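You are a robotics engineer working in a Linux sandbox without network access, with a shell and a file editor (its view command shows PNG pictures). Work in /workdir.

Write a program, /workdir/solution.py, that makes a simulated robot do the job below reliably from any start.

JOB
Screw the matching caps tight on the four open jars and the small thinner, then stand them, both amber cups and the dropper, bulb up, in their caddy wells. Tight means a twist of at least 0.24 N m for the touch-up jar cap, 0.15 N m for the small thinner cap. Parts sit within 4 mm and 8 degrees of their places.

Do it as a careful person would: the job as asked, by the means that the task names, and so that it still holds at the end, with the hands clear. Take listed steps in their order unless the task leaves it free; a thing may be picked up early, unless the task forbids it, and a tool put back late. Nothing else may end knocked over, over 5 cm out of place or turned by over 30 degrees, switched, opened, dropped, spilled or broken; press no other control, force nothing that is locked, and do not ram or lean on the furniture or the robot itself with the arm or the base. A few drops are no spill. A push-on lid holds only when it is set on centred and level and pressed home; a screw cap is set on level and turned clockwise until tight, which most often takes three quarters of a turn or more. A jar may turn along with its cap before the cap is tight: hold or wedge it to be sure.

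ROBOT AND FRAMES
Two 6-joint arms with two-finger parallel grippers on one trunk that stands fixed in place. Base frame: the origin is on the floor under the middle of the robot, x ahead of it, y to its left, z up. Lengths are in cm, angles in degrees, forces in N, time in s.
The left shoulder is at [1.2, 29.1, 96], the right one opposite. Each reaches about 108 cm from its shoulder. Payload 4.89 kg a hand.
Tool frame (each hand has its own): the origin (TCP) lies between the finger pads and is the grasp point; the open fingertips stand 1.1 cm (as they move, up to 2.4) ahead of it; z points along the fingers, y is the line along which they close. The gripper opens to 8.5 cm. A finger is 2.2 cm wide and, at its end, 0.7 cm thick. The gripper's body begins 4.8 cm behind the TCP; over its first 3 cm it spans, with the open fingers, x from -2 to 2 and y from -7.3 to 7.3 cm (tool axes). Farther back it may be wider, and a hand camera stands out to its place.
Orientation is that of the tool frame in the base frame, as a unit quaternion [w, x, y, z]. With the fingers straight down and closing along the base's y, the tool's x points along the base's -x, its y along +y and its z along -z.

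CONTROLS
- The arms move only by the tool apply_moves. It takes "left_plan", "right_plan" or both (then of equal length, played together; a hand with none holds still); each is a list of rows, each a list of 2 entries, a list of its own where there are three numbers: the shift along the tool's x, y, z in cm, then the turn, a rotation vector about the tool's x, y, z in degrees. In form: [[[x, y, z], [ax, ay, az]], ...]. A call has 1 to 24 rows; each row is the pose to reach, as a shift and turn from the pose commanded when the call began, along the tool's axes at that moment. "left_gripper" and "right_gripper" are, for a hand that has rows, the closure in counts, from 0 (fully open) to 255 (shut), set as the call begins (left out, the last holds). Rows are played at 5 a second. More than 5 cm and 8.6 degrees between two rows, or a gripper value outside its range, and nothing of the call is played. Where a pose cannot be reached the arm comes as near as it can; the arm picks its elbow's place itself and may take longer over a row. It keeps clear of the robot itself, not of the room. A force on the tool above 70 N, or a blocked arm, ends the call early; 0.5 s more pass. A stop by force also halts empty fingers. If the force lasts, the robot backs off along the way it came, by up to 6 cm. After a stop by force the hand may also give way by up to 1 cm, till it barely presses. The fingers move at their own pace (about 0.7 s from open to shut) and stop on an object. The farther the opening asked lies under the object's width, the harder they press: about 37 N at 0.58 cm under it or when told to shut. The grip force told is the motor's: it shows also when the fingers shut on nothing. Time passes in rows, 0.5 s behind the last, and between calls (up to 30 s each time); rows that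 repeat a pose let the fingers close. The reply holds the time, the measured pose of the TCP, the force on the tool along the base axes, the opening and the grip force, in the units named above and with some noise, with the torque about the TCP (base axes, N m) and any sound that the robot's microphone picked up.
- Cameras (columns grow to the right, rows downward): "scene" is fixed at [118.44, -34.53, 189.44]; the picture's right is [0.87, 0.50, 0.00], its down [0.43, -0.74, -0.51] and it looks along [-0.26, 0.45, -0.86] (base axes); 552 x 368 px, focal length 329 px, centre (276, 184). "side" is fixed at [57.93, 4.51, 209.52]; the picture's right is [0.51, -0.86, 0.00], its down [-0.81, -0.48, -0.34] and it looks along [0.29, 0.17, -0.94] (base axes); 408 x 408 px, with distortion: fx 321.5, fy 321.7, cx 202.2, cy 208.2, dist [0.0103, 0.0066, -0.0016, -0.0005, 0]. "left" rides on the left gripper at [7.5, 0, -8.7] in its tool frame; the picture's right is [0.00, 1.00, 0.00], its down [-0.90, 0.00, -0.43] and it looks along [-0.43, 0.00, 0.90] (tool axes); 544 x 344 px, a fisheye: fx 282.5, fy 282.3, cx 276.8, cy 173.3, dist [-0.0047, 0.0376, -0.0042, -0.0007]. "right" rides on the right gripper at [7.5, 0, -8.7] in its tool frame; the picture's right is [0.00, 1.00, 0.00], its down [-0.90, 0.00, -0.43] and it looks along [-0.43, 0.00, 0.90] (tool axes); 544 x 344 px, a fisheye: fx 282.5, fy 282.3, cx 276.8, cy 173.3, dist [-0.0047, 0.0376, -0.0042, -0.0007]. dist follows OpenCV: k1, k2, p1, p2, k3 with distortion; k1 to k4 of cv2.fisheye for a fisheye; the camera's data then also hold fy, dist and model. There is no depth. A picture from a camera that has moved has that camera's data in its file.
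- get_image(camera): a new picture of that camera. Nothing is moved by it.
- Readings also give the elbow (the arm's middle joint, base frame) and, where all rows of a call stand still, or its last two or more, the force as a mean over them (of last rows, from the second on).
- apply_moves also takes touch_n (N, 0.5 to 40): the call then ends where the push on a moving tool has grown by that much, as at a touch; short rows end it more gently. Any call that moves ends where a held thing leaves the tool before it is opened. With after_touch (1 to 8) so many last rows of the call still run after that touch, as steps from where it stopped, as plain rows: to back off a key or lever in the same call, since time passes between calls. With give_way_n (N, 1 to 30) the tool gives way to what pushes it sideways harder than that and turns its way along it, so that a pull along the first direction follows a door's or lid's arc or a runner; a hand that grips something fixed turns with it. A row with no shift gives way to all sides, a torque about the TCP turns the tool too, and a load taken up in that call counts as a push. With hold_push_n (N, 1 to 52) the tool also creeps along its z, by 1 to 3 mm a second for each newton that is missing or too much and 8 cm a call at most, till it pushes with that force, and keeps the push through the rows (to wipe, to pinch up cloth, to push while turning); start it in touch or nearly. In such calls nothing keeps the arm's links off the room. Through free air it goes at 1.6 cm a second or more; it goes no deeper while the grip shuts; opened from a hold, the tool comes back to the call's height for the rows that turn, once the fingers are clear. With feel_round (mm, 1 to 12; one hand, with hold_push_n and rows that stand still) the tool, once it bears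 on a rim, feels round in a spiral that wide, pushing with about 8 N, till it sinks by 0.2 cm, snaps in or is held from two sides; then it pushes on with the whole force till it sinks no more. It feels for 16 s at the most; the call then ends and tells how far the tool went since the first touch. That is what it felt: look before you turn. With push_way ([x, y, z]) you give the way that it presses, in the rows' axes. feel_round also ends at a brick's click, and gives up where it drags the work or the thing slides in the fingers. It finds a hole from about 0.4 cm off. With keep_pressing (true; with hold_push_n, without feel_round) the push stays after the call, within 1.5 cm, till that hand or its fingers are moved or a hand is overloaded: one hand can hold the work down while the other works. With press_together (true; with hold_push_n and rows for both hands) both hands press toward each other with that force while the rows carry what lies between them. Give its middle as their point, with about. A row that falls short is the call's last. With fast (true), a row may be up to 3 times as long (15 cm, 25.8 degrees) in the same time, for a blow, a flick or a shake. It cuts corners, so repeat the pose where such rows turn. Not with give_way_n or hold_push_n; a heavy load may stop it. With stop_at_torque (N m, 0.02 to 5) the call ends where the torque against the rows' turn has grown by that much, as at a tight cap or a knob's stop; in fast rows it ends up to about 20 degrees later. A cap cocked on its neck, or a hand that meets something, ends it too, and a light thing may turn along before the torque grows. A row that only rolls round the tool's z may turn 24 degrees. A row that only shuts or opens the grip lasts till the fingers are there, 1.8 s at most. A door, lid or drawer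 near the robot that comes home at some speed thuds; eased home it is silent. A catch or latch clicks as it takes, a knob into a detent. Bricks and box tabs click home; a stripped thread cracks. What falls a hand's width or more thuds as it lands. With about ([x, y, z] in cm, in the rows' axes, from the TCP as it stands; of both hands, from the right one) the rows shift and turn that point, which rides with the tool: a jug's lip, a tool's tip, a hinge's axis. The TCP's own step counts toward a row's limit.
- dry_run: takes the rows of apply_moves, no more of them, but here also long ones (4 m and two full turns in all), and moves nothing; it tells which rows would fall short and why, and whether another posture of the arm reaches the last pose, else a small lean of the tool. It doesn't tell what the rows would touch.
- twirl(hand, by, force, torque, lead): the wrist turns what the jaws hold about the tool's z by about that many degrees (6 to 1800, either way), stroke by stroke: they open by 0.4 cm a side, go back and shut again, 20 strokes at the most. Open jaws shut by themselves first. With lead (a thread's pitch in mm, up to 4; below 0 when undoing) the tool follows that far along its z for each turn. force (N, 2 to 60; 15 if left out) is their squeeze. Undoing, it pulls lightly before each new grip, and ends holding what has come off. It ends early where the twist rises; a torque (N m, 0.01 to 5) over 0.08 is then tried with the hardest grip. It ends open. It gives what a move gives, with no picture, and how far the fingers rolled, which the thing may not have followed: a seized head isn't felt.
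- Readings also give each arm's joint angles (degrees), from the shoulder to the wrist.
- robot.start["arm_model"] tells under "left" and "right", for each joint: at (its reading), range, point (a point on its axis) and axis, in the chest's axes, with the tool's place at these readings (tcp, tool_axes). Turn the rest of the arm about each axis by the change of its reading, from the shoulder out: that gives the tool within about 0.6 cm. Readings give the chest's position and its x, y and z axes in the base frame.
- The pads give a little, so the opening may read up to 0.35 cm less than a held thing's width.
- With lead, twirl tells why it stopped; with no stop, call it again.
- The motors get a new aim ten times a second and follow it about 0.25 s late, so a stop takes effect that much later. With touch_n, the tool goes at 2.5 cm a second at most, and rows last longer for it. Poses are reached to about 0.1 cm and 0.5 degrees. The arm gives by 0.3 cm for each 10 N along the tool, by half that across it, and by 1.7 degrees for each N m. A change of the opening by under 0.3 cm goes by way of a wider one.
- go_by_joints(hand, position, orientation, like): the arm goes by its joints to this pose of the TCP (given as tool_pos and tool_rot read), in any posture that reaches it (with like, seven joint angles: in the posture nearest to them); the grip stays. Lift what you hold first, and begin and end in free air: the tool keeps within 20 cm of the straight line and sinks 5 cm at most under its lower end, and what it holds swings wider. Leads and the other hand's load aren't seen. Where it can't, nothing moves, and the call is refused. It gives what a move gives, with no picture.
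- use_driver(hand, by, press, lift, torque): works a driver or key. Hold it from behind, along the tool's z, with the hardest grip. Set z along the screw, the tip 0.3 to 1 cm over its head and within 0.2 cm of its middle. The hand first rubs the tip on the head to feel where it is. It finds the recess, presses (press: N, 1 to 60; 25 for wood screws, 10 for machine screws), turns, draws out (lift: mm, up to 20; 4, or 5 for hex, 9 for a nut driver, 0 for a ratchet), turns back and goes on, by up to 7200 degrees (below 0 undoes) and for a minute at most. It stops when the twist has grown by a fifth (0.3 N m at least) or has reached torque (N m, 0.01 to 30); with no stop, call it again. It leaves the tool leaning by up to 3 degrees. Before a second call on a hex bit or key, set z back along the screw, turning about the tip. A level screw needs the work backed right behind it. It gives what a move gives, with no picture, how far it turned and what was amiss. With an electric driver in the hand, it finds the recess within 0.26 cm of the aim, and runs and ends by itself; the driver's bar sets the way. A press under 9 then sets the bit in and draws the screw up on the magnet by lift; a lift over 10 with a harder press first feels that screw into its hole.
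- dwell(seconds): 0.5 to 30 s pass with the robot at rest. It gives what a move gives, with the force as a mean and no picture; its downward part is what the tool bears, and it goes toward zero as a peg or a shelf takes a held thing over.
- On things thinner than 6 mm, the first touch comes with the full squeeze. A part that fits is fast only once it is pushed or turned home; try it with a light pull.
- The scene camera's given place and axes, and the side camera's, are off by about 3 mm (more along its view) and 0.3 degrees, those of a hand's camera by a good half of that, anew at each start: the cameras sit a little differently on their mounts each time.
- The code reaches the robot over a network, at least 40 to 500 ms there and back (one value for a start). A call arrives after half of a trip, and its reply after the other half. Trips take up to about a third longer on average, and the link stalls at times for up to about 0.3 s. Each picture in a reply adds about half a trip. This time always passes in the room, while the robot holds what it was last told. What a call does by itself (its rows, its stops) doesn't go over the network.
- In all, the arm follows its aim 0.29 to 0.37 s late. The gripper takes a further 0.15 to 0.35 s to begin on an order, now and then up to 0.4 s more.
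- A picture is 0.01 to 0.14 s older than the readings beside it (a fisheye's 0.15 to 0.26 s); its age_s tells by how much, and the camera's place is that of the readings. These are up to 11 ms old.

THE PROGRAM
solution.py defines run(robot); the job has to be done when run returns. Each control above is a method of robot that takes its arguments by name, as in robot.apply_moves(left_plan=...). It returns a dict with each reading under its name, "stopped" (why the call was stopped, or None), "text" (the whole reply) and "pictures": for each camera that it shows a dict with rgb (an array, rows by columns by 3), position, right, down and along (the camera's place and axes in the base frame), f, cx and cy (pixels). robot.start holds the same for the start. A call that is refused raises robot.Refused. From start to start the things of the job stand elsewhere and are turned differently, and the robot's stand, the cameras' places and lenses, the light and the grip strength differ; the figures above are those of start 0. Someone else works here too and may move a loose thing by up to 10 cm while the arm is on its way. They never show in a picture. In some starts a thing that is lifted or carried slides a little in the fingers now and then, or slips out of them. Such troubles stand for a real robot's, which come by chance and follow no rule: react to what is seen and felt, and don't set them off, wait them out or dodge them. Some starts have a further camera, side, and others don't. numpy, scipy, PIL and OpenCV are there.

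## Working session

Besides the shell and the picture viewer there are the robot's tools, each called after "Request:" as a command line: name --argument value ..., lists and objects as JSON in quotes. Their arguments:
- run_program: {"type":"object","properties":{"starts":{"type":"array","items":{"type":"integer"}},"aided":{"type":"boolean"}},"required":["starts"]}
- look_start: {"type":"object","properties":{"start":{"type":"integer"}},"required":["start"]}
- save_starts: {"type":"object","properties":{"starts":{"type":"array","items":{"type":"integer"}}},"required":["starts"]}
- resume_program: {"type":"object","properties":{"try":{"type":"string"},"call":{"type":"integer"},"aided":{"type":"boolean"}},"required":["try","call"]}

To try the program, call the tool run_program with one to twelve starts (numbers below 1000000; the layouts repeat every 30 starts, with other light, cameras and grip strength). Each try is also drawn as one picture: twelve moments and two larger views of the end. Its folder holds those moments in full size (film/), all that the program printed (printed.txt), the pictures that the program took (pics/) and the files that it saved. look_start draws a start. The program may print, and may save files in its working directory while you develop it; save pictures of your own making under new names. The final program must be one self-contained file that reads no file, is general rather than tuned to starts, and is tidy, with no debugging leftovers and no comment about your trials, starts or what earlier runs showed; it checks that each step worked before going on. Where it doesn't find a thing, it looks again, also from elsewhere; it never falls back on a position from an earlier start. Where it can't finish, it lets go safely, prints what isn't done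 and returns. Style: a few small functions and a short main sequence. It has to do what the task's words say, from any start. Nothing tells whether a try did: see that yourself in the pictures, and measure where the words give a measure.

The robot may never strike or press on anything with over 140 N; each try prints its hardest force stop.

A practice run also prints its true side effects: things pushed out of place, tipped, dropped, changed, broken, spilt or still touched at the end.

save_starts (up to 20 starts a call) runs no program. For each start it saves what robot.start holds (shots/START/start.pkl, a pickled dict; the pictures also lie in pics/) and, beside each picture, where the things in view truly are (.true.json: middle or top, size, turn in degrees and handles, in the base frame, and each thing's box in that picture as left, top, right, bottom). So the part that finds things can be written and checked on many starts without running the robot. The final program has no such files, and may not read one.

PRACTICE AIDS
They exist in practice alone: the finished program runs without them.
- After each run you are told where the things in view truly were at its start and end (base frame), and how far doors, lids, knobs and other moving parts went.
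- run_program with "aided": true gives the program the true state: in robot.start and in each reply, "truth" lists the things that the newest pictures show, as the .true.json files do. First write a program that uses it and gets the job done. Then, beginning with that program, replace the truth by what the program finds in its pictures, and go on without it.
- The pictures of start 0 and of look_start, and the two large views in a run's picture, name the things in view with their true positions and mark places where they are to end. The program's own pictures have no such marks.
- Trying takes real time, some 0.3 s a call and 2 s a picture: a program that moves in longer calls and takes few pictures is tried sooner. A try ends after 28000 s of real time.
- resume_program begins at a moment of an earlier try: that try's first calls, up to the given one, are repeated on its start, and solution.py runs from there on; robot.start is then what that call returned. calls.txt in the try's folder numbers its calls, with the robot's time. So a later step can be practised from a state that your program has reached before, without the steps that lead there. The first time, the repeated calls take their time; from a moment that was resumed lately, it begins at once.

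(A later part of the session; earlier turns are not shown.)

```bash
cd /workdir && ls . src dev && cat dev/build.sh && cat src/10_head.py src/20_kin.py
```

```text
.:
dev
pics
runs
shots
solution.py
src
start0

dev:
acc.py
base0.py
build.sh
bulb.py
cal0.py
cal2.py
chk1.py
close1.py
close2.py
common.py
crop.py
data.pkl
det0.py
det1.py
det2.py
det3.py
det4.py
det5.py
det6.py
drop.py
exp_drop.py
exp_drop2.py
exp_fall.py
exp_topple.py
fall.py
fall2.py
fall3.py
fall4.py
fall5.py
fall6.py
fall7.py
final.py
hook.py
inject.py
inject_drop.py
kin0.py
lag.py
lg.sh
looks.py
looks2.py
maps.pkl
mkdata.py
mkexp.sh
mock.py
mont.py
old
p1.py
p2.py
p3.py
p4.py
p5.py
p6.py
pbase.py
prof.py
replay.py
short.py
slides.py
src_013
src_018
src_023
stats.py
sub.py
sv.py
tint1.py
tint2.py
tints.pkl
vis0.py
wells.py

src:
10_head.py
20_kin.py
30_arm.py
40_vision.py
50_plan.py
60_look.py
70_skills.py
80_main.py
#!/bin/bash
cd /workdir; cat src/*.py > solution.py; [ "$1" = dev ] && cat dev/hook.py >> solution.py; python3 -m py_compile solution.py && wc -l solution.py; rm -rf __pycache__
"""Caps four touch-up jars and a thinner bottle, then stands them, two cups and a dropper in a caddy.

Units are cm, degrees and N, in the base frame. A pose is (x, y, z, heading, tilt) of a TCP: at tilt 0
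the fingers point straight down, and a positive tilt swings them toward the heading.
"""
from collections import namedtuple
from copy import copy

import cv2
import numpy as np
from scipy.optimize import least_squares, linear_sum_assignment
from scipy.spatial import Delaunay, cKDTree
from scipy.spatial.transform import Rotation

# ---------------------------------------------------------------- the things of the job

# Arcs are the circles that show on a standing thing: (radius, height, which half shows). A thing's tint
# is its colour as a share of the table's, taken at tint_height; usual_score is how well its arcs tend to show.
WHOLE, NEAR, FAR = 0, -1, 1
Shape = namedtuple('Shape', 'radius height top_width tint_height usual_score arcs')
JAR = Shape(1.7, 4.9, 2.7, 2.0, 0.27, ((1.68, 3.0, WHOLE), (1.66, 0.7, NEAR), (1.38, 4.9, FAR)))
JAR_CAP = Shape(1.7, 1.7, 3.35, 1.7, 0.34, ((1.63, 1.7, WHOLE), (1.65, 0.1, NEAR)))
CAPPED_JAR = Shape(1.7, 5.2, 3.35, 5.2, 0.28, ((1.63, 5.2, WHOLE), (1.66, 0.7, NEAR)))
BOTTLE = Shape(2.1, 9.6, 2.3, 5.0, 0.22, ((1.17, 9.65, WHOLE), (2.16, 0.5, NEAR), (2.16, 3.7, NEAR)))
BOTTLE_CAP = Shape(1.5, 1.6, 3.0, 1.6, 0.3, ((1.48, 1.65, WHOLE), (1.48, 0.1, NEAR)))
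CAPPED_BOTTLE = Shape(2.1, 9.9, 3.0, 9.9, 0.22, ((1.48, 9.9, WHOLE), (2.16, 0.5, NEAR), (2.16, 3.7, NEAR)))
CUP = Shape(2.2, 3.8, 4.3, 1.5, 0.38, ((2.19, 3.85, WHOLE), (1.56, 0.1, NEAR)))
DROPPER = Shape(1.2, 10.7, 1.3, 9.6, None, ())
BULB_TO_TIP, MOST_LEAN = 9.2, 0.62

# A thing that lies on its side is gripped at its top end: so high over the table and so far from its foot, toward
# which its axis falls by the slope. Its parts are cones, each as (distance from the foot, radius) of its two ends.
Lying = namedtuple('Lying', 'height length slope parts')
LYING = {DROPPER: Lying(0.7, BULB_TO_TIP, 2.3, (((0, 0.6), (10.6, 0.6)),)),
         CAPPED_JAR: Lying(1.7, 4.35, 0, (((0, 1.68), (2.9, 1.68)), ((3.5, 1.65), (5.2, 1.65)))),
         CAPPED_BOTTLE: Lying(2.0, 9.1, -1, (((0, 2.1), (6.2, 2.1)), ((8.3, 1.5), (9.9, 1.5)))),
         CUP: Lying(2.05, 3.2, 8.5, (((0, 1.56), (3.85, 2.19)),))}

# For each paint, the tints of its open jar and of its cap.
PAINTS = {'blue': ((0.24, 0.27, 0.35), (0.23, 0.36, 0.75)), 'red': ((0.5, 0.23, 0.21), (0.82, 0.22, 0.18)),
          'silver': ((0.5, 0.53, 0.53), (0.52, 0.53, 0.55)), 'black': ((0.23, 0.23, 0.21), (0.2, 0.2, 0.2))}
MILKY, WHITE, AMBER, RUBBER = (0.85, 0.86, 0.84), (1.07, 1.08, 1.1), (0.8, 0.58, 0.35), (0.8, 0.3, 0.22)

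# What a cap makes of a vessel, the twist that counts as tight and the one to aim for (N m),
# and how high over its foot the other hand holds the vessel meanwhile.
Closure = namedtuple('Closure', 'shape least_twist twist hold_height')
CLOSURES = {JAR: Closure(CAPPED_JAR, 0.24, 0.37, 1.6), BOTTLE: Closure(CAPPED_BOTTLE, 0.15, 0.24, 4.5)}

# Wells in the caddy's own frame: x, y and the radius of the mouth as it shows.
WELLS = {'blue jar': (-2.43, -7.23, 2.25), 'red jar': (-2.43, -2.41, 2.25),
         'silver jar': (-2.43, 2.41, 2.25), 'black jar': (-2.43, 7.23, 2.25),
         'dropper': (2.78, -8.43, 0.45), 'first cup': (2.78, -4.22, 1.985),
         'second cup': (2.78, 1.19, 1.985), 'thinner': (2.78, 7.01, 2.25)}
CADDY_HALF, CADDY_HEIGHT, WELL_DEPTH = np.array([5.8, 10.2]), 2.4, 1.85

# How a cap goes onto its neck and the other things into their wells: how deep, with what push, and how far
# off the middle at most. On a miss the push acts at the lever's length toward the right place.
Fit = namedtuple('Fit', 'depth push slack lever')
FITS = {JAR_CAP: Fit(1.0, 8, 0.07, 1.3), BOTTLE_CAP: Fit(1.0, 8, 0.07, 1.15),
        CAPPED_JAR: Fit(WELL_DEPTH, 8, 0.13, -1.7), CAPPED_BOTTLE: Fit(WELL_DEPTH, 8, 0.13, -2.0),
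        CUP: Fit(WELL_DEPTH, 4, 0.2, -1.6), DROPPER: Fit(WELL_DEPTH, 4, 0.2, 0.0)}

WORK_AREA = np.array([78.0, 5.0, 74.0 + CADDY_HEIGHT])
UP = np.array([0.0, 0.0, 1.0])


class Setback(Exception):
    """A step did not work; it may be tried again after a fresh look."""


class Thing:
    """A thing of the job and what is known of it."""

    def __init__(self, name, shape, tint, cap=None):
        self.name, self.shape, self.tint = name, shape, tint
        self.cap, self.closure = cap, CLOSURES.get(shape)   # the cap is None once it is on
        self.place = None       # the middle of its foot; if it lies, the spot under its top end
        self.pointing = None    # if it lies, the bearing of its foot
        self.lean = 0 * UP      # how far the standing dropper's bulb is off the plumb line
        self.needs_tightening, self.stowed = cap is not None, False
        self.setbacks = 0

    @property
    def lying(self):
        return None if self.pointing is None else LYING[self.shape]

    @property
    def fallen(self):
        return self.lying and self.shape is not DROPPER

    @property
    def done(self):
        return self.stowed and np.linalg.norm(self.lean) < MOST_LEAN

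    def posed(self, pointing):
        """The thing as it would be if it lay with its foot toward this bearing, or stood (None)."""
        twin = copy(self)
        twin.pointing = pointing
        return twin

    def outline(self):
        """Points on its surface."""
        if self.lying:
            arch = np.array([direction(self.pointing + 90), UP, direction(self.pointing - 90)])
            return np.vstack([self.place + axis_point(self.lying, self.pointing, distance) + radius * arch
                              for ends in self.lying.parts for distance, radius in sections(ends, 0.7)])
        ring = self.place + self.shape.radius * direction(np.arange(0, 360, 30))
        return np.vstack([ring + height * UP for height in np.arange(self.shape.height, 0, -1.2)])


def things_of_the_job():
    """In the order in which they go into the caddy; the jars' row would bar the way to a dropper lying beside it."""
    cups = [Thing(name, CUP, AMBER) for name in ('first cup', 'second cup')]
    jars = [Thing(f'{paint} jar', JAR, jar, Thing(f'{paint} cap', JAR_CAP, cap)) for paint, (jar, cap) in PAINTS.items()]
    thinner = Thing('thinner', BOTTLE, MILKY, Thing('thinner cap', BOTTLE_CAP, WHITE))
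    return cups + [Thing('dropper', DROPPER, RUBBER)] + jars + [thinner]


def axis_point(lying, pointing, distance):
    """The point of a lying thing's axis at this distance from its foot, measured from the thing's place."""
    return lying.height * UP + (lying.length - distance) * (direction(pointing) - np.radians(lying.slope) * UP)


def sections(ends, step):
    """Distance from the foot and radius, at about every step along a cone from end to end."""
    return np.linspace(*ends, round((ends[1][0] - ends[0][0]) / step) + 1)


def spun(points, degrees):
    return Rotation.from_euler('z', degrees, degrees=True).apply(np.reshape(points, (-1, 3))).reshape(np.shape(points))


def direction(degrees):
    angle = np.radians(degrees)
    return np.stack([np.cos(angle), np.sin(angle), 0 * angle], -1)


def bearing(vector):
    return np.degrees(np.arctan2(vector[1], vector[0]))


def wrapped(degrees, around):
    return around + (degrees - around + 180) % 360 - 180


def apart(a, b):
    """Horizontal distance."""
    return np.linalg.norm(np.asarray(a)[..., :2] - np.asarray(b)[..., :2], axis=-1)


# ---------------------------------------------------------------- geometry of the arms and hands

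MIRROR = {'left': -1.0, 'right': 1.0}
ARM_BASE = np.array([6.0, -42.0, 96.0])
UPPER_ARM, FOREARM, WRIST_ASIDE, WRIST_LINK, TOOL_LENGTH = 42.5, 39.2, 13.4, 10.0, 24.2
LONGEST_SPAN, ROLL_LIMIT = 81.0, 168.0
HEADINGS = np.arange(-165, 166, 15)     # those that are tried, from the neutral one
HAND_CAMERA = np.array([7.5, 0.0, -8.7])
GRIP_DEPTH, ELBOW_ROOM = 1.2, 1.4    # how far the fingertips reach down a thing, and open beyond its width
RISE = 6.0 * UP     # how far a hand goes straight up from a thing, and straight down to it


def tool_axes(pose):
    heading, tilt = np.radians(pose[..., 3]), np.radians(pose[..., 4])
    ch, sh, ct, st = np.cos(heading), np.sin(heading), np.cos(tilt), np.sin(tilt)
    columns = ((-ch * ct, -sh * ct, -st), (-sh, ch, 0 * ch), (ch * st, sh * st, -ct))
    return np.stack([np.stack(column, -1) for column in columns], -1)


def shifted(pose, shift):
    return pose + np.r_[shift, 0, 0]


def raised(pose, height):
    return np.maximum(pose, [-np.inf, -np.inf, height, -np.inf, -np.inf])


def posture(hand, pose):
    """Span from shoulder to wrist, and the angles of the base, elbow and three wrist joints."""
    pose = pose * [1, MIRROR[hand], 1, MIRROR[hand], 1]
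    wrist = pose[..., :3] - TOOL_LENGTH * tool_axes(pose)[..., 2] - ARM_BASE
    out = np.maximum(np.hypot(wrist[..., 0], wrist[..., 1]), WRIST_ASIDE + 0.1)
    base = np.arctan2(wrist[..., 1], wrist[..., 0]) - np.arcsin(WRIST_ASIDE / out)
    heading, tilt = np.radians(pose[..., 3]) - base, np.radians(pose[..., 4])
    aside = np.arcsin(np.sin(heading) * np.sin(tilt))
    pitch = np.arctan2(np.cos(heading) * np.sin(tilt), np.cos(tilt))
    roll = np.arctan2(np.sin(heading) * np.cos(tilt), np.cos(heading))
    roll = roll + 2 * np.pi * np.round((heading - roll) / (2 * np.pi))
    ahead = np.sqrt(out ** 2 - WRIST_ASIDE ** 2) - WRIST_LINK * np.cos(pitch)
    high = wrist[..., 2] - WRIST_LINK * np.sin(pitch)
    span = np.hypot(ahead, high)
    elbow = np.arccos(np.clip((span ** 2 - UPPER_ARM ** 2 - FOREARM ** 2) / (2 * UPPER_ARM * FOREARM), -1, 1))
    lift = np.arctan2(ahead, high) - np.arctan2(FOREARM * np.sin(elbow), UPPER_ARM + FOREARM * np.cos(elbow))
    return (span, *np.degrees([base, elbow, lift + elbow + pitch, aside, roll]))


def reachable(hand, pose):
    span, _, elbow, bend, aside, roll = posture(hand, pose)
    return ((span <= LONGEST_SPAN) & (elbow < 145) & (bend > -20) & (bend < 255)
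            & (np.abs(aside) < 70) & (np.abs(roll) <= ROLL_LIMIT + 1))


def neutral_heading(hand, point):
    """The heading at which the wrist's roll is in the middle of its range, fingers straight down."""
    return MIRROR[hand] * posture(hand, np.r_[point[:3], 0, 0])[1]


def drawn_in(hand, pose):
    """The pose, moved toward the arm's base by as much as it is too far out."""
    inward = direction(bearing(ARM_BASE * [1, MIRROR[hand], 1] - pose[:3]))
    for _ in range(3):
        pose = shifted(pose, inward * max(0.0, posture(hand, pose)[0] - LONGEST_SPAN + 0.05))
    return pose


def way_between(start, goal, step, turn):
    """Poses after start up to goal. The wrist moves in a straight line, which keeps them within reach."""
    ends = np.array([start, goal])
    wrists = ends[:, :2] - TOOL_LENGTH * tool_axes(ends)[:, :2, 2]
    change = goal - start
    swing = np.radians(abs(change[3])) * TOOL_LENGTH * np.abs(np.sin(np.radians(ends[:, 4]))).max()
    length = max(np.linalg.norm(change[:3]), apart(*wrists) + swing)
    count = max(1, int(np.ceil(max(length / step, np.hypot(*change[3:]) / turn))))
    share = np.arange(1, count + 1)[:, None] / count
    poses = start + share * change
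    poses[:, :2] = wrists[0] + share * (wrists[1] - wrists[0]) + TOOL_LENGTH * tool_axes(poses)[:, :2, 2]
    return poses


def fingertip(opening):
    """How far the fingertips stand ahead of the TCP."""
    return 2.45 - 5.7 + np.sqrt(5.7 ** 2 - (opening / 2 - 0.55) ** 2)


def foot_in_hand(shape, tilt):
    """Where, in the tool frame, the middle of a thing's foot lies when its top is gripped at this tilt."""
    sin, cos, tip = np.sin(np.radians(tilt)), np.cos(np.radians(tilt)), fingertip(shape.top_width)
    pad, up = np.array([0.5 * sin / cos, 0, tip - 0.6]), np.array([-sin, 0, -cos])
    lowest_corner = np.array([1.1 * np.sign(tilt), 0, tip])
    return pad + up * (GRIP_DEPTH - (pad - lowest_corner) @ up - shape.height)


def pose_for(point, in_hand, heading, tilt):
    """The pose that brings a point of the tool frame to a point of the base frame."""
    pose = np.stack(np.broadcast_arrays(*point, heading, tilt), -1).astype(float)
    pose[..., :3] -= tool_axes(pose) @ in_hand
    return pose


def opening_for(shape):
    return shape.top_width + ELBOW_ROOM


def hand_boxes(opening):
    """The hand as boxes in the tool frame: (least x, most x, half width in y, least z, most z)."""
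    tip, half = fingertip(opening), opening / 2
    return np.array([(-1.1, 1.1, half + 0.7, tip - 0.7, tip), (-1.1, 1.1, half + 1.3, tip - 3.8, tip - 0.7),
                     (-1.6, 1.6, half + 3.2, tip - 6.0, tip - 3.8), (-2.0, 2.0, 7.1, -9.0, tip - 6.0),
                     (-5.2, 3.8, 3.8, -24.0, -6.0), (3.0, 10.0, 3.0, -11.8, -8.1)])


def clearance(pose, opening, points):
    """The least distance from the hand to any of the points."""
    points = points[apart(points, pose) < 20]
    x, y, z = ((points - pose[:3]) @ tool_axes(pose)).T[:, :, None]
    x0, x1, half, z0, z1 = hand_boxes(opening).T
    gaps = np.stack([np.maximum(x0 - x, x - x1), np.abs(y) - half, np.maximum(z0 - z, z - z1)])
    distance = np.linalg.norm(np.maximum(gaps, 0), axis=0) + np.minimum(gaps.max(0), 0)
    return distance.min(initial=10.0)
```

```bash
cd /workdir && cat src/30_arm.py src/40_vision.py
```

```text
# ---------------------------------------------------------------- commanding the arms

# Length and turn of one row, and whether the rows are fast ones.
Pace = namedtuple('Pace', 'step turn fast')
BRISK, LADEN, GENTLE = Pace(8.0, 18.0, True), Pace(5.0, 18.0, True), Pace(2.5, 7.0, False)
SHUT, CUP_SQUEEZE = 0.0, 3.9    # openings to ask for; a thin cup is squeezed only lightly


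class Arm:
    """One arm. Each move starts from the measured pose, so errors never add up."""

    def __init__(self, robot, hand, readings):
        self.robot, self.hand, self.readings = robot, hand, readings
        self.rest = np.array([46.0, -46.0 * MIRROR[hand], 102.0, 0.0, 0.0])
        self.mount = np.zeros(6)    # how the hand camera sits off its given place and axes
        self.load = None            # the thing in the fingers
        self.foot = None            # the middle of its foot, in the tool frame
        self.origin = None          # the pose in which it was lifted

    def read(self, name):
        return np.array(self.readings[f'{self.hand}_{name}'], float)

    @property
    def axes(self):
        return Rotation.from_quat(np.roll(self.read('tool_rot'), -1)).as_matrix()

    @property
    def pose(self):
        axes, joints = self.axes, self.read('joint angles')
        heading = wrapped(bearing([axes[1, 1], -axes[0, 1]]), MIRROR[self.hand] * (joints[0] - joints[6]))
        return np.r_[self.read('tool_pos'), heading, bearing([-axes[2, 2], -axes[2, 0]])]

    @property
    def opening(self):
        return float(self.read('gripper_width'))

    @property
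    def hang(self):
        """How far the fingers or their load may reach below the TCP."""
        return np.linalg.norm(self.foot) + 1 if self.load else 2.5

    @property
    def roll_left(self):
        """How far the wrist can still roll clockwise, fingers straight down."""
        return self.pose[3] - neutral_heading(self.hand, self.pose) - HEADINGS[0]

    def point(self, in_hand):
        return self.read('tool_pos') + self.axes @ in_hand

    def holds(self, width):
        return self.read('grasp_force') > 1 and abs(self.opening - width) < 0.6

    def play(self, rows, opening=None, **options):
        """Plays rows and returns why they were stopped, if they were."""
        if opening is not None:
            options[f'{self.hand}_gripper'] = int(np.clip(round((8.52 - opening) * 30), 0, 255))
        try:
            reply = self.robot.apply_moves(**{f'{self.hand}_plan': np.asarray(rows, float).tolist()}, **options)
        except self.robot.Refused as refusal:
            raise Setback(f'a move was refused: {refusal}')
        self.readings.update(reply)
        if self.load and not self.holds(self.load.shape.top_width):
            lost, self.load = self.load, None
            raise Setback(f'the {lost.name} slipped out of the fingers')
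        return reply['stopped']

    def stay(self, rows=1, **options):
        return self.play(np.zeros((rows, 2, 3)), **options)

    def squeeze(self, opening):
        """Closes the fingers; the order is repeated if it is cut short."""
        for _ in range(3):
            if not self.stay(opening=opening):
                return

    def roll(self, degrees, per_row=22.0, **options):
        """Turns about the tool's own z, clockwise seen from above."""
        count = int(np.ceil(abs(degrees) / per_row))
        rows = np.zeros((count, 2, 3))
        rows[:, 1, 2] = np.arange(1, count + 1) * degrees / count
        return self.play(rows, **options)

    def follow(self, poses, **options):
        for first in range(0, len(poses), 24):
            part, axes = np.array(poses[first:first + 24]), self.axes
            give = self.read('contact_force') @ axes * [0.015, 0.015, 0.03]
            shifts = (part[:, :3] - self.read('tool_pos')) @ axes + give * (np.linalg.norm(give) > 0.05)
            turns = Rotation.from_matrix(axes.T @ tool_axes(part)).as_rotvec(degrees=True)
            stopped = self.play(np.stack([shifts, turns], 1), **options)
            if stopped:
                return stopped
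        return None

    def move(self, *goals, pace=GENTLE, **options):
        """Moves through free air, by way of each goal."""
        poses = [self.pose]
        for goal in goals:
            poses += [*way_between(poses[-1], goal, pace.step, pace.turn)] + [goal] * pace.fast
        stopped = self.follow(poses[1:] + poses[-1:] * pace.fast, fast=pace.fast, **options)
        if stopped or np.linalg.norm(self.pose[:3] - goals[-1][:3]) > 1.5:
            raise Setback(f'the {self.hand} hand did not arrive: {stopped or "it fell short"}')

    def settle(self, goal, within):
        for _ in range(3):
            if apart(self.pose, goal) > within or abs(self.pose[2] - goal[2]) > 0.25:
                self.move(goal)

    def lower(self, goal):
        """Comes down to the goal, ever more slowly. Returns how far above it something was touched; else 0."""
        for over, step in ((RISE, 2.0), (1.8 * UP, 1.0), (0 * UP, 0.3)):
            if self.follow(way_between(self.pose, shifted(goal, over), step, GENTLE.turn), touch_n=4):
                return self.pose[2] - goal[2]
        return 0.0

    def rise(self):
        self.move(drawn_in(self.hand, shifted(self.pose, RISE)))

    def press_down(self, force):
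        """Sinks for a moment, or till the tool bears down with this force."""
        self.stay(4, hold_push_n=force, push_way=(-UP @ self.axes).tolist())

    def take(self, thing, foot):
        """Counts the thing, its foot now at this point, as the load and lifts it."""
        self.load, self.foot, self.origin = thing, (foot - self.pose[:3]) @ self.axes * [1, 0, 1], self.pose
        thing.place = None
        self.rise()

    def release(self):
        """Lets go; just barely at first, so that the thing comes to rest between the fingers."""
        width, self.load = self.opening, None
        self.stay(4, opening=width + 0.35)
        self.stay(opening=width + ELBOW_ROOM)
        self.rise()

    def view(self):
        return View(self.robot.get_image(camera=self.hand)['pictures'][self.hand], self.mount)


# ---------------------------------------------------------------- seeing

FINGER_ROW = 198    # below this row a hand camera's picture shows the fingers


class View:
    """A picture and the camera that took it."""

    def __init__(self, picture, mount=np.zeros(6)):
        self.picture, self.fisheye = picture, picture.get('model') == 'fisheye'
        self.rgb = cv2.GaussianBlur(picture['rgb'].astype(np.float32), (0, 0), 0.6)
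        self.rgb = self.rgb[:FINGER_ROW] if self.fisheye else self.rgb
        pixels = self.rgb[::3, ::3].reshape(-1, 3)
        self.table_colour = pixels[np.argsort(pixels.min(1))[len(pixels) * 3 // 4:-len(pixels) // 20]].mean(0)
        self.set_mount(mount)

    def set_mount(self, mount):
        axes = np.array([self.picture[name] for name in ('right', 'down', 'along')], float).T
        self.eye = np.array(self.picture['position']) + axes @ mount[:3]
        self.axes = axes @ Rotation.from_rotvec(mount[3:], degrees=True).as_matrix()

    def pixels(self, points):
        camera = self.picture
        x, y, z = np.moveaxis((points - self.eye) @ self.axes, -1, 0)
        if self.fisheye:
            off_axis = np.hypot(x, y) + 1e-9
            angle = np.arctan2(off_axis, z)
            gain = angle * np.polyval([*camera['dist'][::-1], 1], angle ** 2) / off_axis
        else:
            gain = 1 / np.maximum(z, 1e-3)
        return np.stack([camera['f'] * gain * x + camera['cx'],
                         camera.get('fy', camera['f']) * gain * y + camera['cy']], -1)

    def colours(self, points):
        """The colour seen toward each point; NaN where it is out of view."""
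        at = self.pixels(points).astype(np.float32).reshape(-1, points.shape[-2], 2)
        return cv2.remap(self.rgb, at, None, cv2.INTER_LINEAR, borderValue=(np.nan,) * 3).reshape(points.shape)

    def tints(self, points):
        return self.colours(points) / self.table_colour

    def nearness(self, points):
        """How much this view of each point counts."""
        return (25 / np.linalg.norm(points - self.eye, axis=-1)) ** 3

    def onto_level(self, points, z):
        """The points moved along their lines of sight to the height z."""
        return self.eye + (points - self.eye) * (z - self.eye[2]) / (points[..., 2:] - self.eye[2])


def grid(centre, half, step):
    ticks = np.arange(-round(half / step), round(half / step) + 1) * step
    x, y = np.meshgrid(centre[0] + ticks, centre[1] + ticks)
    return np.stack([x, y, np.full_like(x, centre[2])], -1)


def window(size, step):
    return (round(size / step) | 1,) * 2


# A point of a thing's outline: its offset from the thing's place, the bearing across the edge, on which half it
# shows, and, where the edge is the flank of a lying cone, that cone's radius.
Mark = namedtuple('Mark', 'offset across half bulge')


def standing_marks(arcs, spokes):
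    return [Mark(radius * direction(across) + height * UP, across, half, 0)
            for across in np.arange(spokes) * 360 / spokes for radius, height, half in arcs]


def lying_marks(lying, pointing):
    """The flanks and rims of its parts. The top part is smooth: all that shows on its crest runs lengthwise."""
    def on_crest(cuts, across):
        return [Mark(axis_point(lying, pointing, distance) + 0.95 * radius * UP + side * direction(pointing + 90),
                     across, WHOLE, 0) for distance, radius in cuts for side in (-0.4, 0.4)]

    flanks = [Mark(axis_point(lying, pointing, distance), pointing + side, WHOLE, radius)
              for ends in lying.parts for distance, radius in sections(ends, 0.42)[1::2] for side in (90, -90)]
    smooth = np.linspace(*lying.parts[-1], 5)[1:-1]
    return flanks + on_crest(np.vstack(lying.parts), pointing) + on_crest(smooth, pointing + 90)


class Edges:
    """The edges of a view, laid flat on a level square, as doubled-angle directions of even strength."""

    def __init__(self, view, centre, half, step, blur):
        points = grid(centre, half, step)
        self.eye, self.corner, self.step = view.eye, points[0, 0], step
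        rgb = view.colours(points)
        gx, gy = (cv2.Sobel(rgb, -1, *order) / (8 * step) for order in ((1, 0), (0, 1)))
        seen = np.isfinite(gx + gy).all(-1)
        pixel = np.linalg.norm(points - view.eye, axis=-1) / view.picture['f']
        light = cv2.blur(np.nan_to_num(rgb.mean(-1), nan=100), window(1.5, step)) + 20
        gain = (pixel / light) ** 2 * seen
        xx, yy, xy = (np.nan_to_num((a * b).mean(-1)) * gain for a, b in ((gx, gx), (gy, gy), (gx, gy)))
        strongest = cv2.dilate(xx + yy, np.ones(window(0.4, step))) + 0.03 ** 2
        field = np.dstack([(xx - yy) / strongest, 2 * xy / strongest, seen])
        self.field = cv2.GaussianBlur(field.astype(np.float32), (0, 0), blur / step)

    def match(self, places, marks):
        """For a thing at each place: how well its marks show, and what share of them is in view."""
        away = (places[..., :2] - self.eye[:2]).astype(np.float32)
        origin = ((self.eye - self.corner)[:2] / self.step).astype(np.float32)
        total = seen = weight = 0
        for offset, across, half, bulge in marks:
            way, doubled = direction(across)[:2].astype(np.float32), direction(2 * across).astype(np.float32)
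            along, depth = away @ way, float(self.eye[2] - places[0, 0, 2] - offset[2])
            points = away + offset[:2].astype(np.float32)
            if bulge:
                points += np.hypot(1, along / depth)[..., None] * (float(bulge) * way)
            scale = float(self.eye[2] - self.corner[2]) / depth / self.step
            found, shows = cv2.remap(self.field, points * scale + origin, None, cv2.INTER_LINEAR), along * half >= 0
            total, seen, weight = total + shows * (found @ doubled), seen + shows * found[..., 2], weight + shows
        return total / weight, seen / weight


def summit(score, places):
    """The middle of the highest peak of a score."""
    above = np.maximum(score - score.max() + 0.15 * abs(score.max()) + 1e-6, 0)
    patches = cv2.connectedComponents((above > 0).astype(np.uint8))[1]
    weight = above * (patches == patches.flat[score.argmax()])
    return (places * weight[..., None]).sum((0, 1)) / weight.sum()


def pinpoint(view, place, arcs, within):
    """Where near the place the arcs fit best, how well, and what share of them is in view."""
    heights = [height for _, height, _ in arcs]
    top = place + max(heights) * UP
    foot = view.onto_level(place + min(heights) * UP, top[2])
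    edges = Edges(view, (top + foot) / 2, within + 2.8 + min(apart(top, foot) / 2, 10), 0.06, 0.05)
    places = grid(place, within, 0.04)
    score, seen = edges.match(places, standing_marks(arcs, 32))
    return summit(score, places), score.max(), seen.flat[score.argmax()]


# ---------------------------------------------------------------- finding the caddy

def well_at(caddy, name):
    """The middle of a well's mouth. The caddy is given as the middle of its top and its turn."""
    return caddy[:3] + spun([*WELLS[name][:2], 0], caddy[3])


def detail(rgb, step):
    level = np.log(rgb + 25)
    level = 2.5 * level - 1.5 * level.mean(-1, keepdims=True)
    return level - cv2.GaussianBlur(level, (0, 0), 1.2 / step)


def caddy_drawing(step):
    rings = {'blue jar': (30, 55, 160), 'red jar': (175, 35, 30), 'silver jar': (120, 125, 130),
             'black jar': (30, 30, 30)}
    points = grid((0, 0, 0), CADDY_HALF[1] + 1, step)
    points = points[:, np.abs(points[0, :, 0]) < CADDY_HALF[0] + 1.1]
    rgb = np.full(points.shape, 185, np.float32)
    rgb[(np.abs(points[..., :2]) < CADDY_HALF).all(-1)] = 160, 140, 105
    for name, well in WELLS.items():
        rgb[apart(points, well) < well[2]] = rings.get(name, 0)
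        rgb[apart(points, well) < well[2] - 0.45 * (name in rings)] = 45, 35, 28
    return detail(cv2.GaussianBlur(rgb, (0, 0), 0.7), step)


def spot_caddy(view, centre, half, step=0.4):
    """The best likeness to the caddy around the centre, and the caddy's rough pose there."""
    drawing, flat = caddy_drawing(step), grid((0, 0, 0), half + 11, step)
    best = -1.0, None
    for turn in range(-90, 90, 6):
        points = spun(flat, turn) + centre
        seen = detail(np.nan_to_num(view.colours(points), nan=150), step)
        for flip in (1, -1):
            fit = cv2.matchTemplate(seen, drawing[::flip, ::flip], cv2.TM_CCOEFF_NORMED)
            _, likeness, _, (column, row) = cv2.minMaxLoc(fit)
            if likeness > best[0]:
                middle = points[row + len(drawing) // 2, column + drawing.shape[1] // 2]
                best = likeness, np.r_[middle, (turn + 270 - 90 * flip) % 360 - 180]
    return best


def sight_wells(view, caddy, names, within):
    """Where the mouths of these wells show, at the height of the caddy's top."""
    sightings = {}
    for name in names:
        middle, score, seen = pinpoint(view, well_at(caddy, name), ((WELLS[name][2], 0, WHOLE),), within)
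        if seen > 0.85 and score > 0.35:
            sightings[name] = middle
    return sightings


def calibrate(views, rough, mounts):
    """Fits the caddy's pose and the hand cameras' mounts to views, {hand: views}, of the wells.

    Also returns how many sightings agree with the fit."""
    start = np.concatenate([rough] + [mounts[hand] for hand in views])
    leeway = np.r_[1.0, 1.0, 0.08, 5.0, np.full(len(start) - 4, 0.27)]

    def misfits(unknowns, sightings):
        for seen_by_hand, mount in zip(views.values(), unknowns[4:].reshape(-1, 6)):
            for view in seen_by_hand:
                view.set_mount(mount)
        off = [(view.pixels(well_at(unknowns[:4], name)) - pixel) / 0.4 for view, name, pixel in sightings]
        return np.concatenate([(unknowns - start) / leeway] + off)

    unknowns = start
    for within in (1.2, 0.4):
        sightings = [(view, name, view.pixels(middle)) for view in sum(views.values(), [])
                     for name, middle in sight_wells(view, unknowns[:4], WELLS, within).items()]
        unknowns = least_squares(misfits, unknowns, loss='cauchy', args=(sightings,)).x
    agreeing = (np.abs(misfits(unknowns, sightings)[len(start):].reshape(-1, 2)).max(1, initial=0) < 4).sum()
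    return unknowns[:4], dict(zip(views, unknowns[4:].reshape(-1, 6))), agreeing


def over_caddy(points, caddy, margin=0.0):
    return (np.abs(spun(points - caddy[:3], -caddy[3])[..., :2]) < CADDY_HALF + margin).all(-1)


# ---------------------------------------------------------------- finding the things

# How well a thing shows (about 1 where it really is), and there its place and pointing.
Sighting = namedtuple('Sighting', 'fit place pointing', defaults=(None, None))
UNSEEN = Sighting(0.5)


def overhead(views, points):
    """The tint at each point, blended over the views."""
    tints = np.array([view.tints(points) for view in views])
    weights = np.array([view.nearness(points) for view in views])[..., None] * np.isfinite(tints)
    return (np.nan_to_num(tints) * weights).sum(0) / (weights.sum(0) + 1e-9)


def tint_misfit(views, thing, place):
    """How unlike the thing's tint is the one seen at this place: about 1 for the next most like paint.

    Only the better half of the near views counts, as others may be spoilt by glare or by something in between."""
    rim = direction(np.arange(0, 360, 15)) * min(1.1, 0.4 * thing.shape.top_width)
    height = thing.lying.height if thing.lying else thing.shape.tint_height
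    disc = place + height * UP + np.vstack([0.35 * rim, 0.7 * rim, rim])
    tints = np.median([view.tints(disc) for view in sorted(views, key=lambda view: -view.nearness(place))], 1)
    tints = tints[np.isfinite(tints).all(1)][:6]
    tints += (0.57 - tints) * np.maximum(0, 0.42 - 2 * tints.min(1))[:, None]   # paint seen bare lacks the glass's haze
    own = np.log(np.add(thing.tint, 0.05))
    off = np.log(tints + 0.05) - own
    misfits = (off.mean(1) / 0.6) ** 2 + (off.std(1) / (0.16 + 0.25 * own.std())) ** 2
    return np.sort(misfits)[:(len(tints) + 1) // 2].mean() if len(tints) else 9.0


def likeness(views, places, outlines):
    """For each outline, a list of marks, how well it shows at each place in all the views."""
    centre, half = places.mean((0, 1)), np.ptp(places[..., 0]) / 2
    sums = np.zeros((2, len(outlines), *places.shape[:2]), np.float32)
    for view in views:
        edges, nearness = Edges(view, centre + 3 * UP, half + 12, 0.14, 0.13), view.nearness(places)
        for index, marks in enumerate(outlines):
            score, seen = edges.match(places, marks)
            sums[:, index] += np.array([score, seen]) * nearness * seen ** 2
    return sums[0] / (sums[1] + 0.15)


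def standing_likeness(views, places, shapes):
    """For each shape, how well it shows at each place; about 1 where such a thing stands."""
    scores = likeness(views, places, [standing_marks(shape.arcs, 16) for shape in shapes])
    return {shape: score / shape.usual_score for shape, score in zip(shapes, scores)}


def peaks(score, places, least):
    """Where the score is over the least and the highest for 2.5 cm around."""
    return (score > least) & (score == cv2.dilate(score, np.ones(window(5.0, places[0, 1, 0] - places[0, 0, 0]))))


def sight_standing(views, things, places, allowed):
    """For those of the things that show standing: how well, and where."""
    scores = standing_likeness(views, places, list({thing.shape for thing in things}))
    sites = places[peaks(np.max(list(scores.values()), 0) * allowed, places, 0.55)]
    fits, spots = np.zeros((len(things), len(sites))), np.zeros((len(things), len(sites), 3))
    for column, site in enumerate(sites):
        near = apart(places, site) < 1.5
        for row, thing in enumerate(things):
            score = scores[thing.shape][near]
            spots[row, column] = places[near][score.argmax()]
            fits[row, column] = max(0, score.max() - 0.5 * tint_misfit(views, thing, spots[row, column]))
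    pairs = zip(*linear_sum_assignment(fits, maximize=True))
    return {things[row]: Sighting(fits[row, column], spots[row, column])
            for row, column in pairs if fits[row, column] > UNSEEN.fit}


def confirm(view, thing):
    """A better value for the thing's place; None if it does not show there, or shows far better nearby."""
    (place, score, _), (_, rival, _) = (pinpoint(view, thing.place, thing.shape.arcs, within) for within in (0.4, 2.0))
    if score > max(0.55 * thing.shape.usual_score, 0.8 * rival) and tint_misfit([view], thing, place) < 1.2:
        return (place + thing.place) / 2
    return None


def bulb_patches(views, centre, half):
    """The points of each level patch around the centre that has the colour and about the size of the dropper's bulb."""
    places = grid(centre, half, 0.12)
    red, green, blue = np.moveaxis(overhead(views, places), -1, 0)
    _, patches, stats, _ = cv2.connectedComponentsWithStats((red > 0.85 * (green + blue) + 0.05).astype(np.uint8))
    areas = stats[:, cv2.CC_STAT_AREA] * 0.12 ** 2
    return [places[patches == patch] for patch in np.flatnonzero((areas > 1.2) & (areas < 5.1))]


def sight_lean(views, foot):
    """How far the bulb of the dropper that stands here is off the plumb line; None if it doesn't show."""
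    plumb = foot + BULB_TO_TIP * UP
    return min((points.mean(0) - plumb for points in bulb_patches(views, plumb, 3)), key=np.linalg.norm, default=None)


def shows_at(views, thing, place):
    """Whether the thing stands at this very place."""
    if thing.shape is DROPPER:
        return sight_lean(views, place) is not None
    places = grid(place, 0.8, 0.1)
    score = standing_likeness(views, places, [thing.shape])[thing.shape]
    return score.max() > 0.5 and tint_misfit(views, thing, summit(score, places)) < 1.5


def tube_likeness(views, bulb, bearings):
    """How clearly a pale streak runs from the bulb toward each of the bearings."""
    along, across = direction(bearings)[:, None], direction(bearings + 90)[:, None]
    streak = bulb + 0.45 * UP + along * np.arange(2, 8, 0.2)[:, None]
    left, middle, right = (overhead(views, streak + side * across) @ [-2, 1.5, 0.5] for side in (-0.75, 0, 0.75))
    return np.median(middle - np.maximum(left, right), 1)


def sight_dropper(views, centre, half, caddy):
    """The spot under the lying dropper's bulb and the bearing of its tip; None for both if it doesn't show."""
    best = 0.05, (None, None)
    for points in bulb_patches(views, centre + 0.7 * UP, half):
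        bulb, (spread, axes) = points.mean(0) - 0.7 * UP, np.linalg.eigh(np.cov(points[:, :2].T))
        if 1.8 < spread[1] / spread[0] < 9 and not over_caddy(bulb, caddy):
            bearings = bearing(axes[:, 1]) + np.r_[-15:16, 165:196]
            streaks = tube_likeness(views, bulb, bearings)
            if streaks.max() > best[0]:
                best = streaks.max(), (bulb, bearings[streaks.argmax()])
    return best[1]


def ways_to_lie(views, thing, places, earlier):
    """Sightings of the thing lying at these places, the best first. What earlier views show too is something else."""
    pointings = np.arange(0, 360, 40 * (places[0, 1, 0] - places[0, 0, 0]))
    outlines = [lying_marks(LYING[thing.shape], pointing) for pointing in pointings]
    scores = (likeness(views, places, outlines) - np.maximum(0, likeness(earlier, places, outlines))) / 0.2
    best, pointings = scores.max(0), pointings[scores.argmax(0)]
    tops = peaks(best, places, 0.3)
    ways = [Sighting(score - 0.25 * tint_misfit(views, thing.posed(pointing), place), place, pointing)
            for score, place, pointing in zip(best[tops], places[tops], pointings[tops])]
    return sorted(ways, key=lambda way: -way.fit)


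def sight_fallen(views, thing, places, taken, earlier):
    """The best sighting of the thing lying on its side, clear of the points that other things take up."""
    rough = [way for way in ways_to_lie(views, thing, places, earlier) if apart(taken, way.place).min() > 1.2]
    fine = [way for near in rough[:4] for way in ways_to_lie(views, thing, grid(near.place, 0.6, 0.1), earlier)]
    return max(fine + [UNSEEN], key=lambda way: way.fit)


def sight_clutter(views, places):
    """The places that no view shows as bare table. Mere flecks of paint don't count."""
    tints = np.nan_to_num([view.tints(places) for view in views])
    bare = ((tints.min(-1) > 0.55) & (np.ptp(tints, axis=-1) < 0.12)).any(0)
    _, patches, stats, _ = cv2.connectedComponentsWithStats((~bare).astype(np.uint8))
    area = stats[patches, cv2.CC_STAT_AREA] * (places[0, 1, 0] - places[0, 0, 0]) ** 2
    return ~bare & (area > 2.5)
```

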